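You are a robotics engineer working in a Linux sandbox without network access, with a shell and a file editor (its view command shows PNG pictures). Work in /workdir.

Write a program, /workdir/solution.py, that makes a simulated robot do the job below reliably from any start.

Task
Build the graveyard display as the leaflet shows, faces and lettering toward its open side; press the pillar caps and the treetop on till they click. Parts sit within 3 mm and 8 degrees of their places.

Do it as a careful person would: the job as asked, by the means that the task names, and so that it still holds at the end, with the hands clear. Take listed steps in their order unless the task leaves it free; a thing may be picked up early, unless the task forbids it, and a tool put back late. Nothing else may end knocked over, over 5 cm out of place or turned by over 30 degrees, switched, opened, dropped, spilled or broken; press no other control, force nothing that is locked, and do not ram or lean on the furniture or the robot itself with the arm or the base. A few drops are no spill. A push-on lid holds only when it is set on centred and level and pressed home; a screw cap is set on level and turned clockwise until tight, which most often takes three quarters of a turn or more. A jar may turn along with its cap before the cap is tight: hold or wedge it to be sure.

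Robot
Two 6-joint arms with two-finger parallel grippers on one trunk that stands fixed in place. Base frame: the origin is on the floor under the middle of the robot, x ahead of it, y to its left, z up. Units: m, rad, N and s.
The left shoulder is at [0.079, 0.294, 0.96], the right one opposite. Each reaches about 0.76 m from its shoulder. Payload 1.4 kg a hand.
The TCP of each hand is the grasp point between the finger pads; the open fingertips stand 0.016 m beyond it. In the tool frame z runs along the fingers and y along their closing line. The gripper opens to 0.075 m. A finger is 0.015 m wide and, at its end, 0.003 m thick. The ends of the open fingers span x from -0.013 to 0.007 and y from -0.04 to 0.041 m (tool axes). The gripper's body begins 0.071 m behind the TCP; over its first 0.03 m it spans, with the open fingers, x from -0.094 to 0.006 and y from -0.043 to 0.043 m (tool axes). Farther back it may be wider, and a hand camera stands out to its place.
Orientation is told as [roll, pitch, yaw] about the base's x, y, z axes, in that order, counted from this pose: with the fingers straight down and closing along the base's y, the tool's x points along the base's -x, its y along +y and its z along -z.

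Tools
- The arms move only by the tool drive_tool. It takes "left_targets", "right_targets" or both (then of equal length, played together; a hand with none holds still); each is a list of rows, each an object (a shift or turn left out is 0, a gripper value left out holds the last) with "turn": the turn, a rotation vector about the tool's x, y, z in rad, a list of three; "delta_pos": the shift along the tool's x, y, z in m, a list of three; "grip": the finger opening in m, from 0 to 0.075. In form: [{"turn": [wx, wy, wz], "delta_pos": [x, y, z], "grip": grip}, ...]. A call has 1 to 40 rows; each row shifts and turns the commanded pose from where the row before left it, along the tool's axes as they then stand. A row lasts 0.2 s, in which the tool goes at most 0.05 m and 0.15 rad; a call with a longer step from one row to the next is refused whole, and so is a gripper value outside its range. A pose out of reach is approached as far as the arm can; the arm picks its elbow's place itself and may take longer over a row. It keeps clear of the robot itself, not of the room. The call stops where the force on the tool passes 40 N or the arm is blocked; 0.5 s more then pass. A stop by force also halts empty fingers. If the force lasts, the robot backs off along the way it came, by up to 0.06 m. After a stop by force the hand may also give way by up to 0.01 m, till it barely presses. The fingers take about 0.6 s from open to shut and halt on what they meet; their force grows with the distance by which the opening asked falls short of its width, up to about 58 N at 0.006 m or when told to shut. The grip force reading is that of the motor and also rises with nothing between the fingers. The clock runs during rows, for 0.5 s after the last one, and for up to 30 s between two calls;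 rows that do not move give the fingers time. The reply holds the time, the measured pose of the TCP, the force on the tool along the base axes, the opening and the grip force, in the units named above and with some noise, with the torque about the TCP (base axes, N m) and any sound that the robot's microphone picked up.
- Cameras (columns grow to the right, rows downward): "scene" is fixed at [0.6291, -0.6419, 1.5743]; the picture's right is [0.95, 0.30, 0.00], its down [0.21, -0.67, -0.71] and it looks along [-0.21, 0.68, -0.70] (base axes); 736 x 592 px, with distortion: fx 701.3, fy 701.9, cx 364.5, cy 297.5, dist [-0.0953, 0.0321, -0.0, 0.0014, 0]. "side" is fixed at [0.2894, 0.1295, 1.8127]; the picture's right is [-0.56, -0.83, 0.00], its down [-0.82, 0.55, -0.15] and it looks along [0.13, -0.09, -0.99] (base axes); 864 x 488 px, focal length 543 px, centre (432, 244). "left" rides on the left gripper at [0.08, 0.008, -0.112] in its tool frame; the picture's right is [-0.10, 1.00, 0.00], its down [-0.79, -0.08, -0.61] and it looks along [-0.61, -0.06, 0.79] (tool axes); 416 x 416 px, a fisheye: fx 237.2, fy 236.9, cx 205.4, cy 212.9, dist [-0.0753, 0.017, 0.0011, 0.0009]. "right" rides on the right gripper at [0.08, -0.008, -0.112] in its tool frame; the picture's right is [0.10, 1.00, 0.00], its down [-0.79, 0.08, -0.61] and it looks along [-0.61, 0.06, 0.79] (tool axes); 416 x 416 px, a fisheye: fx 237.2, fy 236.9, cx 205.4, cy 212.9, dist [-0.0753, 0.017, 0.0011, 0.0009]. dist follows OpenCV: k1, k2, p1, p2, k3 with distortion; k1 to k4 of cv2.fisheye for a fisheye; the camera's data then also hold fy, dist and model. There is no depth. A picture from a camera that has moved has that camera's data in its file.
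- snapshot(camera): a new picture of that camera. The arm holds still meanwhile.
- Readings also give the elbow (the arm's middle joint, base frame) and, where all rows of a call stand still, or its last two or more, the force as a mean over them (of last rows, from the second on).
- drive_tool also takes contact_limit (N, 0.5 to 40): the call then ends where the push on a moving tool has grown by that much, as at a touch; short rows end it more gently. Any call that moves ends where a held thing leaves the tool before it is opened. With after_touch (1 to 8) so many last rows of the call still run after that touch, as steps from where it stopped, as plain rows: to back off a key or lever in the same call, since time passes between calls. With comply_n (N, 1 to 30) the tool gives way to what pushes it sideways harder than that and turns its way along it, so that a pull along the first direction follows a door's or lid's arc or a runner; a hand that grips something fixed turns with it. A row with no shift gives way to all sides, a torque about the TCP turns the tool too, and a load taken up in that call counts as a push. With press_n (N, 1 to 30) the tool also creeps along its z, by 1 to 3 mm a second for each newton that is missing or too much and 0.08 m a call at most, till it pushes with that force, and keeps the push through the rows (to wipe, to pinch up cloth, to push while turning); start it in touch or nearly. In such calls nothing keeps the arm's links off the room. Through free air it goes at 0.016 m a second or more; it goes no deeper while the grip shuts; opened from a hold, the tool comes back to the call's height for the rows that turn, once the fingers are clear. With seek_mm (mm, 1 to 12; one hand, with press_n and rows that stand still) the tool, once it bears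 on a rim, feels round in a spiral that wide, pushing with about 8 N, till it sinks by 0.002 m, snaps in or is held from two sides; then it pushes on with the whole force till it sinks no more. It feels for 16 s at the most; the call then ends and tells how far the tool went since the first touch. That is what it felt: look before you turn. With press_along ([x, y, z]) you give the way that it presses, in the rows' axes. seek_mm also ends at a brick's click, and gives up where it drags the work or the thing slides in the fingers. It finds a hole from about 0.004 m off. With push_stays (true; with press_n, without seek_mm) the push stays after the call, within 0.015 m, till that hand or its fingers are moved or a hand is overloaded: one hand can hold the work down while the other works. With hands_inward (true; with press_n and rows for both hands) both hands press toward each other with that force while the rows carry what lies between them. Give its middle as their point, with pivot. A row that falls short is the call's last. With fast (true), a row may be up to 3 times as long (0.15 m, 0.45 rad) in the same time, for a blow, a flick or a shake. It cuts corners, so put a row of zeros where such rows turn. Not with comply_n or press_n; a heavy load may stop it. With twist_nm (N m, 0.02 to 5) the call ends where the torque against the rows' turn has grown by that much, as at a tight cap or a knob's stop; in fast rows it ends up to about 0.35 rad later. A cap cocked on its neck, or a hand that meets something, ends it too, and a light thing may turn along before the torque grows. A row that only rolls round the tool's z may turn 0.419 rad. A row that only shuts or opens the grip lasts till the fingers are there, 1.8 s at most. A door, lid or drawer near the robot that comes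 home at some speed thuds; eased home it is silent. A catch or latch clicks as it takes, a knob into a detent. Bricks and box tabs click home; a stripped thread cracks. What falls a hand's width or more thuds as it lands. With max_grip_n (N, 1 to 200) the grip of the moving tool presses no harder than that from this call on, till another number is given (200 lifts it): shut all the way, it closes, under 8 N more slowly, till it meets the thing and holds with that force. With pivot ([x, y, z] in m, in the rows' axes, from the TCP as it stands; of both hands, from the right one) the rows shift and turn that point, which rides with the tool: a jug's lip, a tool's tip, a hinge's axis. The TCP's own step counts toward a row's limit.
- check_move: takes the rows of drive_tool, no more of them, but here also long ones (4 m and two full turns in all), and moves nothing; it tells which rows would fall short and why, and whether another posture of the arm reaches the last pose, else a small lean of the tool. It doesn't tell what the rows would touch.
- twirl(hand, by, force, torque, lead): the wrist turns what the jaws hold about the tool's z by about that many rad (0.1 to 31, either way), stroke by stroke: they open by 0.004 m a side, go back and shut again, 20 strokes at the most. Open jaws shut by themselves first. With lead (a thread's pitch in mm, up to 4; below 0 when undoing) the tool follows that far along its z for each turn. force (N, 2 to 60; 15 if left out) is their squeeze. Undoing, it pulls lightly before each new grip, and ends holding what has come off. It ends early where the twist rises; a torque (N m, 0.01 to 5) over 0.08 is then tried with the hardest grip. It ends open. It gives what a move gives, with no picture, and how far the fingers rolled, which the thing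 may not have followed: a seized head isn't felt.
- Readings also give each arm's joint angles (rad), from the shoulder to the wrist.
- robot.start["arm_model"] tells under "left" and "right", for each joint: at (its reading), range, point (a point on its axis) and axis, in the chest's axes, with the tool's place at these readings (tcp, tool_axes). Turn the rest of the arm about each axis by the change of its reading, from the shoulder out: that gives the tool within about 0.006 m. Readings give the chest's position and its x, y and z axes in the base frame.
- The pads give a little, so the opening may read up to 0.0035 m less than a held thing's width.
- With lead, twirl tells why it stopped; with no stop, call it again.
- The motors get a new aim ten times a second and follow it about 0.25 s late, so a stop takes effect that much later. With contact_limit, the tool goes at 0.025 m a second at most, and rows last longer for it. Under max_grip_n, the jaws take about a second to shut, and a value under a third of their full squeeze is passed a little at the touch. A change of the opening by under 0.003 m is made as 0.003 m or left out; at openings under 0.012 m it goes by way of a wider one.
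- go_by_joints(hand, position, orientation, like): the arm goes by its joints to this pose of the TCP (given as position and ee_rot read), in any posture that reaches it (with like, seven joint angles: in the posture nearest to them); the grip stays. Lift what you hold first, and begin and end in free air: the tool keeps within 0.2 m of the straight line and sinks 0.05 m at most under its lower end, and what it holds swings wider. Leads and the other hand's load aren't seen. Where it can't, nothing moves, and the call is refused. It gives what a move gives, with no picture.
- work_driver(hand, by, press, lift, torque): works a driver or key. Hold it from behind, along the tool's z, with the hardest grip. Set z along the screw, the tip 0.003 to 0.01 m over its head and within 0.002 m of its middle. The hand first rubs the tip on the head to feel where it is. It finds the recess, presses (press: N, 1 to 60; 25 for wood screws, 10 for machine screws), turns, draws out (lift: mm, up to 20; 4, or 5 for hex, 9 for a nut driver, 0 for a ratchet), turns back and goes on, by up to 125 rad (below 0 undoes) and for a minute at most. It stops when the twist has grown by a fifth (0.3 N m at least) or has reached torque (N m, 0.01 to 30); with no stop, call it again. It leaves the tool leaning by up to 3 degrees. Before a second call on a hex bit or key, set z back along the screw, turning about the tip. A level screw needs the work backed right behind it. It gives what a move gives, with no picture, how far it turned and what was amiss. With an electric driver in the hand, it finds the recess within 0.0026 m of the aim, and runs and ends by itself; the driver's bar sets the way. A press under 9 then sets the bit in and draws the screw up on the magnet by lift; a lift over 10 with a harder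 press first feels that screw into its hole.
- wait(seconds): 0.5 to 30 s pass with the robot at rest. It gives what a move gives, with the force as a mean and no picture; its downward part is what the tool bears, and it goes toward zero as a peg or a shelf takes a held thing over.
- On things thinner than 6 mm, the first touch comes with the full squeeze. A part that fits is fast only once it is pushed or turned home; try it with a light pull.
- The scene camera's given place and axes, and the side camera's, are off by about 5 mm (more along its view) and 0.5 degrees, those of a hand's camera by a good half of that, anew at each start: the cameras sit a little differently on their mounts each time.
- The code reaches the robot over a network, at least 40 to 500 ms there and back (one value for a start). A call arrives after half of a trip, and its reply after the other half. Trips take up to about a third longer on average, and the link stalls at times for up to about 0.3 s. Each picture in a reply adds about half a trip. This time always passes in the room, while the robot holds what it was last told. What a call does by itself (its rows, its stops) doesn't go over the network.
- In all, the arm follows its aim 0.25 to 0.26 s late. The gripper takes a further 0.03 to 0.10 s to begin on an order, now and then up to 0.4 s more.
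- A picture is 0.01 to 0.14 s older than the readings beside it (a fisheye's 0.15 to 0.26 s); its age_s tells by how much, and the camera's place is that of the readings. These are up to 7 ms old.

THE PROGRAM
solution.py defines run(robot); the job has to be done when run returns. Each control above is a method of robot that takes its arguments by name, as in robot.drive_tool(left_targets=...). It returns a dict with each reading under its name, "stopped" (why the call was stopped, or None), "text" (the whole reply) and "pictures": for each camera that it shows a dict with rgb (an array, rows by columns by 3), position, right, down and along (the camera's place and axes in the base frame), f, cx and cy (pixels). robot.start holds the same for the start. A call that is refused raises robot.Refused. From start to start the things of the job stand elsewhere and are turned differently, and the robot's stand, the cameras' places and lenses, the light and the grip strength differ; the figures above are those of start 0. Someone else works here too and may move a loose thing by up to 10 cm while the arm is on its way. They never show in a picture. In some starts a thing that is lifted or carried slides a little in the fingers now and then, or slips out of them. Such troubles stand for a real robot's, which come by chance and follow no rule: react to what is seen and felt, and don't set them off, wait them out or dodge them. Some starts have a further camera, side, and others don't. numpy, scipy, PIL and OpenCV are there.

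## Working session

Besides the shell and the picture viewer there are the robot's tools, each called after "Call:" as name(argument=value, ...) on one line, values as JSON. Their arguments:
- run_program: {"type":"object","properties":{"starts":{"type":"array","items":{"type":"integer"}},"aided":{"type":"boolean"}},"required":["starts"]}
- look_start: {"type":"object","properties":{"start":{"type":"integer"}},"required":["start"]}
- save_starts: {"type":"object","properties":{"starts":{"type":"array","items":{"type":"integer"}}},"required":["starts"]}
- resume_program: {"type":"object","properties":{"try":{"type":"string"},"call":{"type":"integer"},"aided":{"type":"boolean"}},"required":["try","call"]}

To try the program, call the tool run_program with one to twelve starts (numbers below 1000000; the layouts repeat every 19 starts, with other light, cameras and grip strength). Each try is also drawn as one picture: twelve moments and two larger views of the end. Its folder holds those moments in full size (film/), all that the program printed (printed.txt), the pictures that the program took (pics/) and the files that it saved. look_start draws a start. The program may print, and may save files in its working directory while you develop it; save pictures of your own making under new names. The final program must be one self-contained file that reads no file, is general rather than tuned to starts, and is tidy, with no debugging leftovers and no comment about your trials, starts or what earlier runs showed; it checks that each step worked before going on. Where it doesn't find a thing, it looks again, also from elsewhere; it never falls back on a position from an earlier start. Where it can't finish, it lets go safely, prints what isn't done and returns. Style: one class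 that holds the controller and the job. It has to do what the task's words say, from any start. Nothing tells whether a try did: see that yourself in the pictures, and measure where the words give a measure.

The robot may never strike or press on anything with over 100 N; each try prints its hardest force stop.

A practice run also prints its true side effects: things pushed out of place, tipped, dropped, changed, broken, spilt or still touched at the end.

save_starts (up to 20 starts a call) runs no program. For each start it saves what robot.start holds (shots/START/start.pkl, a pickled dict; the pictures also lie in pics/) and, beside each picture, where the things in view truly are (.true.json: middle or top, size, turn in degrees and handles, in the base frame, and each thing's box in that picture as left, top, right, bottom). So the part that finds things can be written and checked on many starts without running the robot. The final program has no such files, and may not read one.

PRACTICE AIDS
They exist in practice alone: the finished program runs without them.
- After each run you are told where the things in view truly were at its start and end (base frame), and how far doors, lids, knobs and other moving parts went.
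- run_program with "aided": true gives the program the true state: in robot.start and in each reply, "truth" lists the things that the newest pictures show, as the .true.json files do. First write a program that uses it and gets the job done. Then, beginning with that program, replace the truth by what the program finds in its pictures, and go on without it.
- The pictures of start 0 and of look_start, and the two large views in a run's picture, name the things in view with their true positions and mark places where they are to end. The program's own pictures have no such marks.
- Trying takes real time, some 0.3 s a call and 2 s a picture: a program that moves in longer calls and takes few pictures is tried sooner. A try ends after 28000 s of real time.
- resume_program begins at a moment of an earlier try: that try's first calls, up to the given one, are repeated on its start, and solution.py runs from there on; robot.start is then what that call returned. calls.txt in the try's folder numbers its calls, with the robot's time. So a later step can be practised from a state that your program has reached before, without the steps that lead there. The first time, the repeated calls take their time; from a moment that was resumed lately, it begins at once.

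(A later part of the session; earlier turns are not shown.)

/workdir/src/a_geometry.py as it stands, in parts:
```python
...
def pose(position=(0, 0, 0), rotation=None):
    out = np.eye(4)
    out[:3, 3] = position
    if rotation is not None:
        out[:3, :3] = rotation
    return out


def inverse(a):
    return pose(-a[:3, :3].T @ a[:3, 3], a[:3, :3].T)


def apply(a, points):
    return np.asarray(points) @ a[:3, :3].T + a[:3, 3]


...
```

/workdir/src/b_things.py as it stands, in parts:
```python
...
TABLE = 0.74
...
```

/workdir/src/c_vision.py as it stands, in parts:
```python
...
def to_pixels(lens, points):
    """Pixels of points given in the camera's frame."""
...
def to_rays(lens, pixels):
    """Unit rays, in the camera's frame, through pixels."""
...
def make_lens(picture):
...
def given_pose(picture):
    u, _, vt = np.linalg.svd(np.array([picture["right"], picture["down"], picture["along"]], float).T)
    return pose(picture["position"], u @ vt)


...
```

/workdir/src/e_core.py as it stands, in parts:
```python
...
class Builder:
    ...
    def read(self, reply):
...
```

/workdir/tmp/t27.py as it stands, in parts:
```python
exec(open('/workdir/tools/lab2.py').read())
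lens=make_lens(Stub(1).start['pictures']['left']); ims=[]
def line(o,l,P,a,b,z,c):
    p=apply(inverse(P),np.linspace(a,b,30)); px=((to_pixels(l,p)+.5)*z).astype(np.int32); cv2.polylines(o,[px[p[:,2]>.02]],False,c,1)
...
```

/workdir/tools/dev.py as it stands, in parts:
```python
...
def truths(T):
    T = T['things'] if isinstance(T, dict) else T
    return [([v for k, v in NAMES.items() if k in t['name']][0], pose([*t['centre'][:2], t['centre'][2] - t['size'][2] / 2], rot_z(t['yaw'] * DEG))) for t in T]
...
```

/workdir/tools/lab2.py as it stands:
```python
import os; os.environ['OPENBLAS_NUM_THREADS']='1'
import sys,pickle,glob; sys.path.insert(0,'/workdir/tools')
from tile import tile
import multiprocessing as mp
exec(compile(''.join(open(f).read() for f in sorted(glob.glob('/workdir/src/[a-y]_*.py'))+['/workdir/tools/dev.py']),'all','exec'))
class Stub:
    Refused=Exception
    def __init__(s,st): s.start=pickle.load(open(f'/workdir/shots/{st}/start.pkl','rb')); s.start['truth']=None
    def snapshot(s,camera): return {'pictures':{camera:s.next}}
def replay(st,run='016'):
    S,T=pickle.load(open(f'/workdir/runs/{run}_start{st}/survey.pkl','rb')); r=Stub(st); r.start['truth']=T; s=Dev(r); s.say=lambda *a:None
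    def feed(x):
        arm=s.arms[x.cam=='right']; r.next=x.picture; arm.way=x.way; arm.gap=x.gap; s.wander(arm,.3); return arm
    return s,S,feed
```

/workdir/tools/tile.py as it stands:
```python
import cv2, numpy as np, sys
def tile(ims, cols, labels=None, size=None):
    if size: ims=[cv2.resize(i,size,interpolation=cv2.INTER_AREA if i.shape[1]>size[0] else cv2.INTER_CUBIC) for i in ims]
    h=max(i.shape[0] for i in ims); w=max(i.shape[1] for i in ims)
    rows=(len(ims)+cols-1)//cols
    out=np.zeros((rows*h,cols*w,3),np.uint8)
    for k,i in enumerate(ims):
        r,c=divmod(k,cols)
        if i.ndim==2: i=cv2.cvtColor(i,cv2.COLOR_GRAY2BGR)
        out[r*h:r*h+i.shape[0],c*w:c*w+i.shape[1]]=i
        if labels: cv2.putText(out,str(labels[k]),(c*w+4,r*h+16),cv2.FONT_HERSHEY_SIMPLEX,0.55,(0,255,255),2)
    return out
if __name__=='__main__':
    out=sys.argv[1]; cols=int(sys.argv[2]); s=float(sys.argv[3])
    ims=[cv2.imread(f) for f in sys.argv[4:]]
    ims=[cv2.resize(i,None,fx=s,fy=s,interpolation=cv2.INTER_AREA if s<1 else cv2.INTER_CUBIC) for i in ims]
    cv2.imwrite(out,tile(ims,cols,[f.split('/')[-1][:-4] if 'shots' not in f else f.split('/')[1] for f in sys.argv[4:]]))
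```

View /workdir/tmp/a.png

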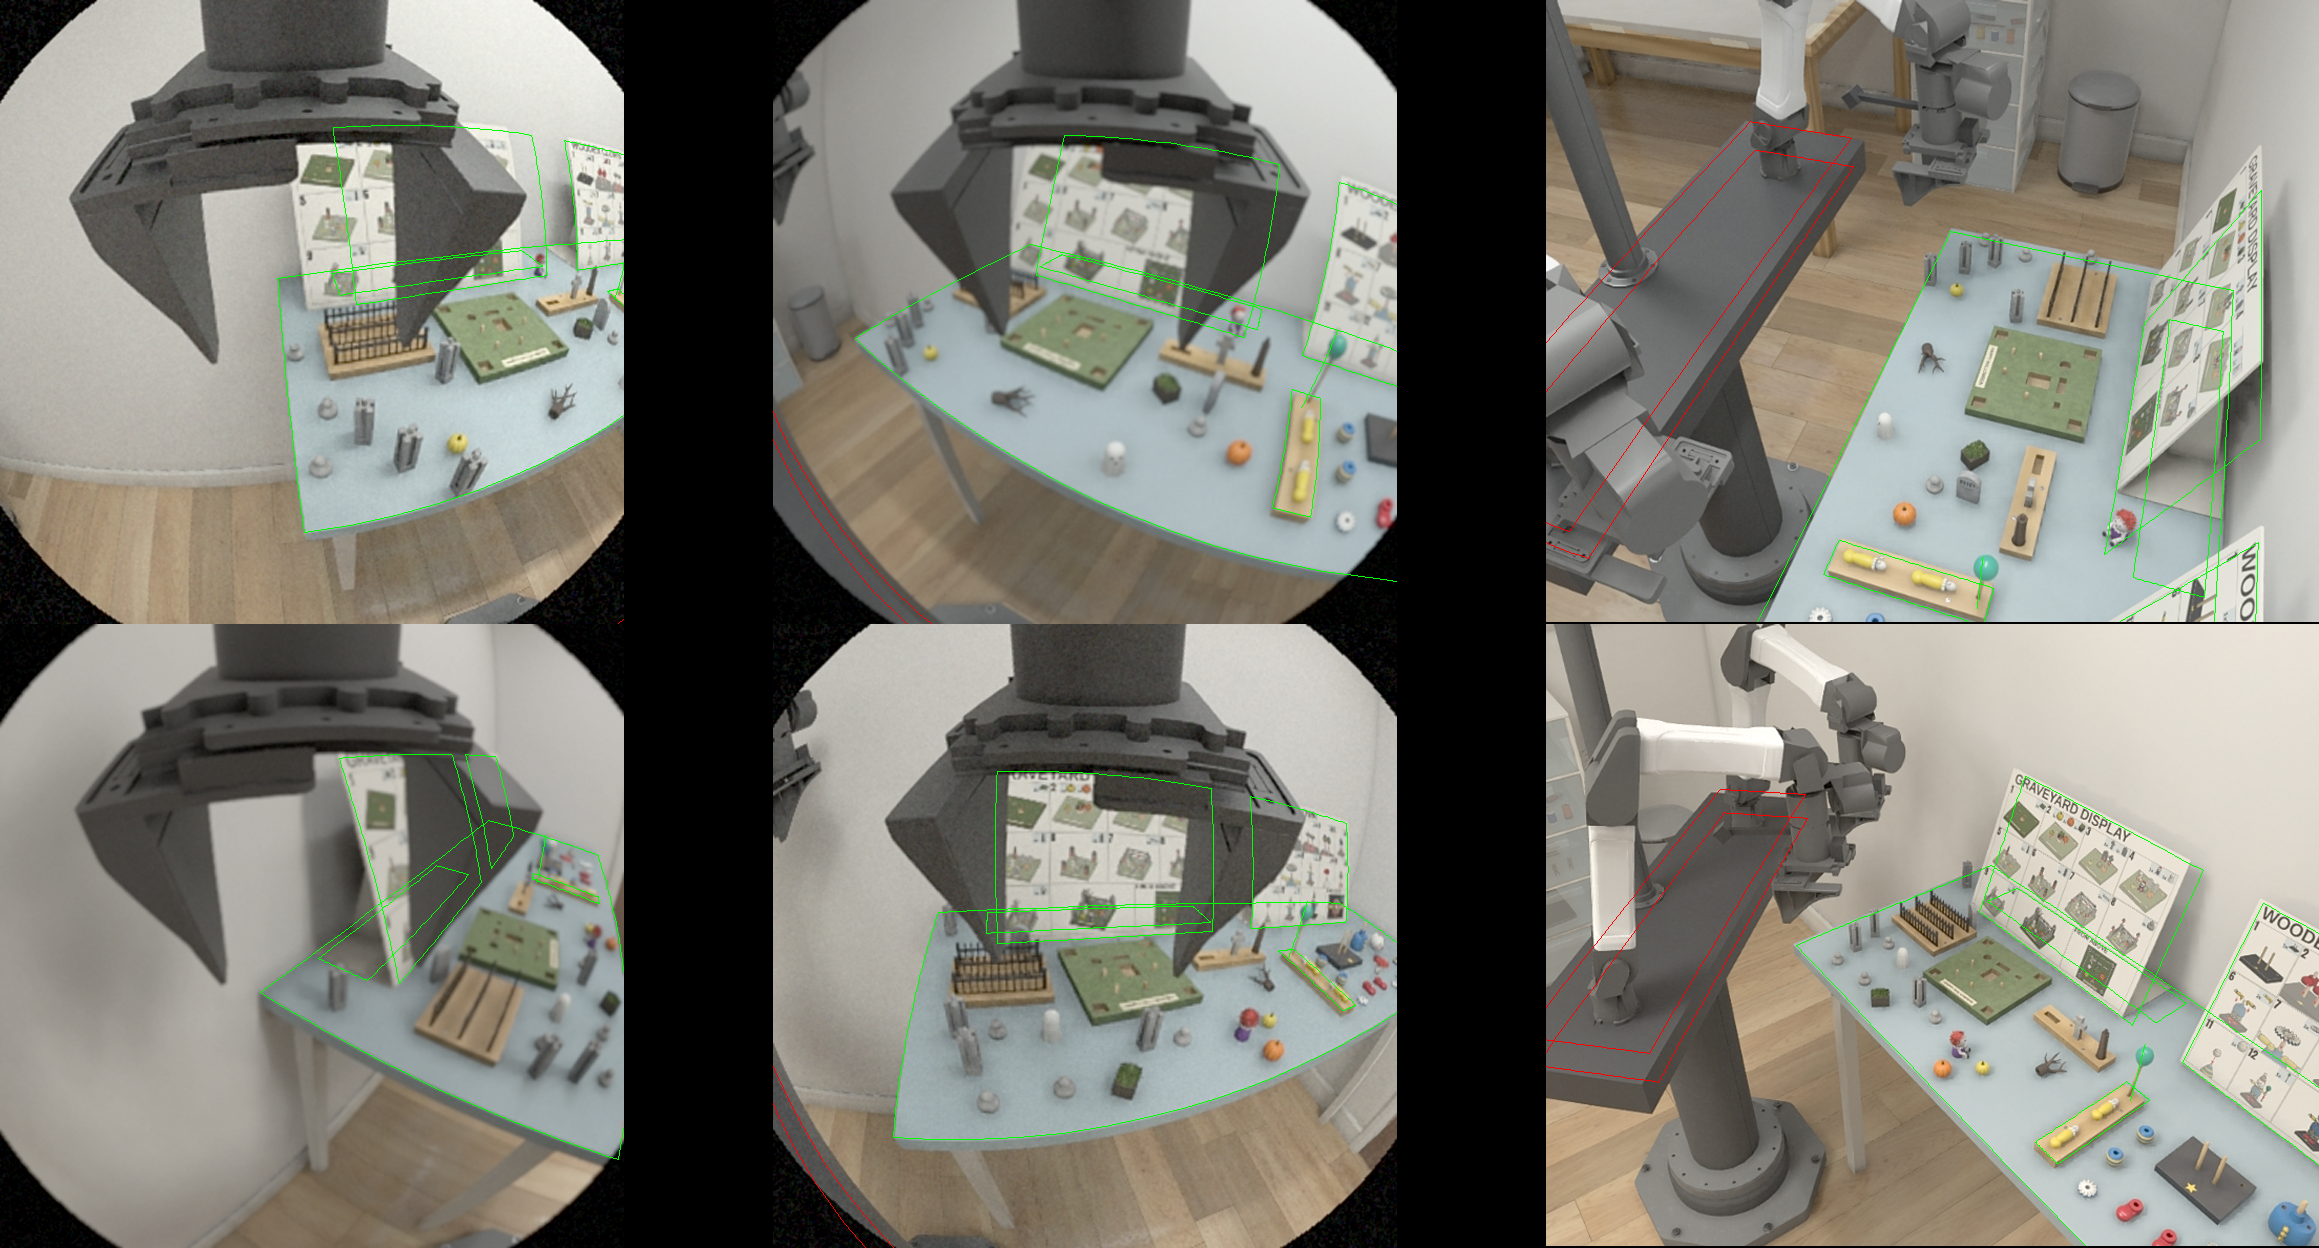

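```bash
cd /workdir; cat > tmp/t28.py <<'EOF'
exec(open('/workdir/tools/lab2.py').read())
def ray(st,u,v):
    p=Stub(st).start['pictures']['scene']; P=given_pose(p); return P[:3,3],P[:3,:3]@to_rays(make_lens(p),[u,v])
def onz(st,u,v,z): o,d=ray(st,u,v); return o+d*(z-o[2])/d[2]
for z in (.88,.893,.905): print(z,onz(0,304.8,135,z)*1e3,onz(0,196,117,z)*1e3,onz(7,102,436,z)*1e3)
o,d=ray(0,304,159); print(o+d*(.18-o[0])/d[0]); o,d=ray(7,101,466); print(o+d*(.18-o[0])/d[0])
ims=[]
for st in range(19):
    s=Stub(st).start; T=truths(json.load(open(f'shots/{st}/pics/000_scene.true.json'))) if (json:=__import__('json')) else 0
    F=[p for k,p in T if k=='fence']
    if len(F)<3: print(st,'no'); continue
    Bn=pose([*np.mean(F,0)[:2,3],TABLE],F[0][:3,:3]); p=s['pictures']['scene']; l=make_lens(p)
    xs=np.arange(-.2,1.0,.002); ys=np.arange(.32,-.3,-.002); G=np.stack([*np.meshgrid(xs,ys),np.zeros((len(ys),len(xs)))],-1)
    px=to_pixels(l,apply(inverse(given_pose(p))@Bn,G)).astype(np.float32); im=np.ascontiguousarray(cv2.remap(p['rgb'],px[...,0],px[...,1],1)[...,::-1])
    for x in (0,.42,.53): cv2.line(im,(int(x*500+100),80),(int(x*500+100),130),(0,0,255),1)
    cv2.line(im,(0,104),(600,104),(0,0,255),1); cv2.putText(im,f'{st} rack {Bn[0,3]:.3f} {Bn[1,3]:.3f}',(2,300),0,.5,(0,255,255)); ims.append(im)
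cv2.imwrite('tmp/a.png',tile(ims,4))
EOF
python tmp/t28.py
```

```text
0.88 [184.04 410.15 880.  ] [-43.29 411.33 880.  ] [ 183.54 -441.92  880.  ]
0.893 [192.37 390.45 893.  ] [-30.7  391.61 893.  ] [ 191.5  -452.39  893.  ]
0.905 [200.06 372.27 905.  ] [-19.08 373.4  905.  ] [ 198.84 -462.05  905.  ]
[0.18 0.41 0.83]
[ 0.18 -0.46  0.84]
```

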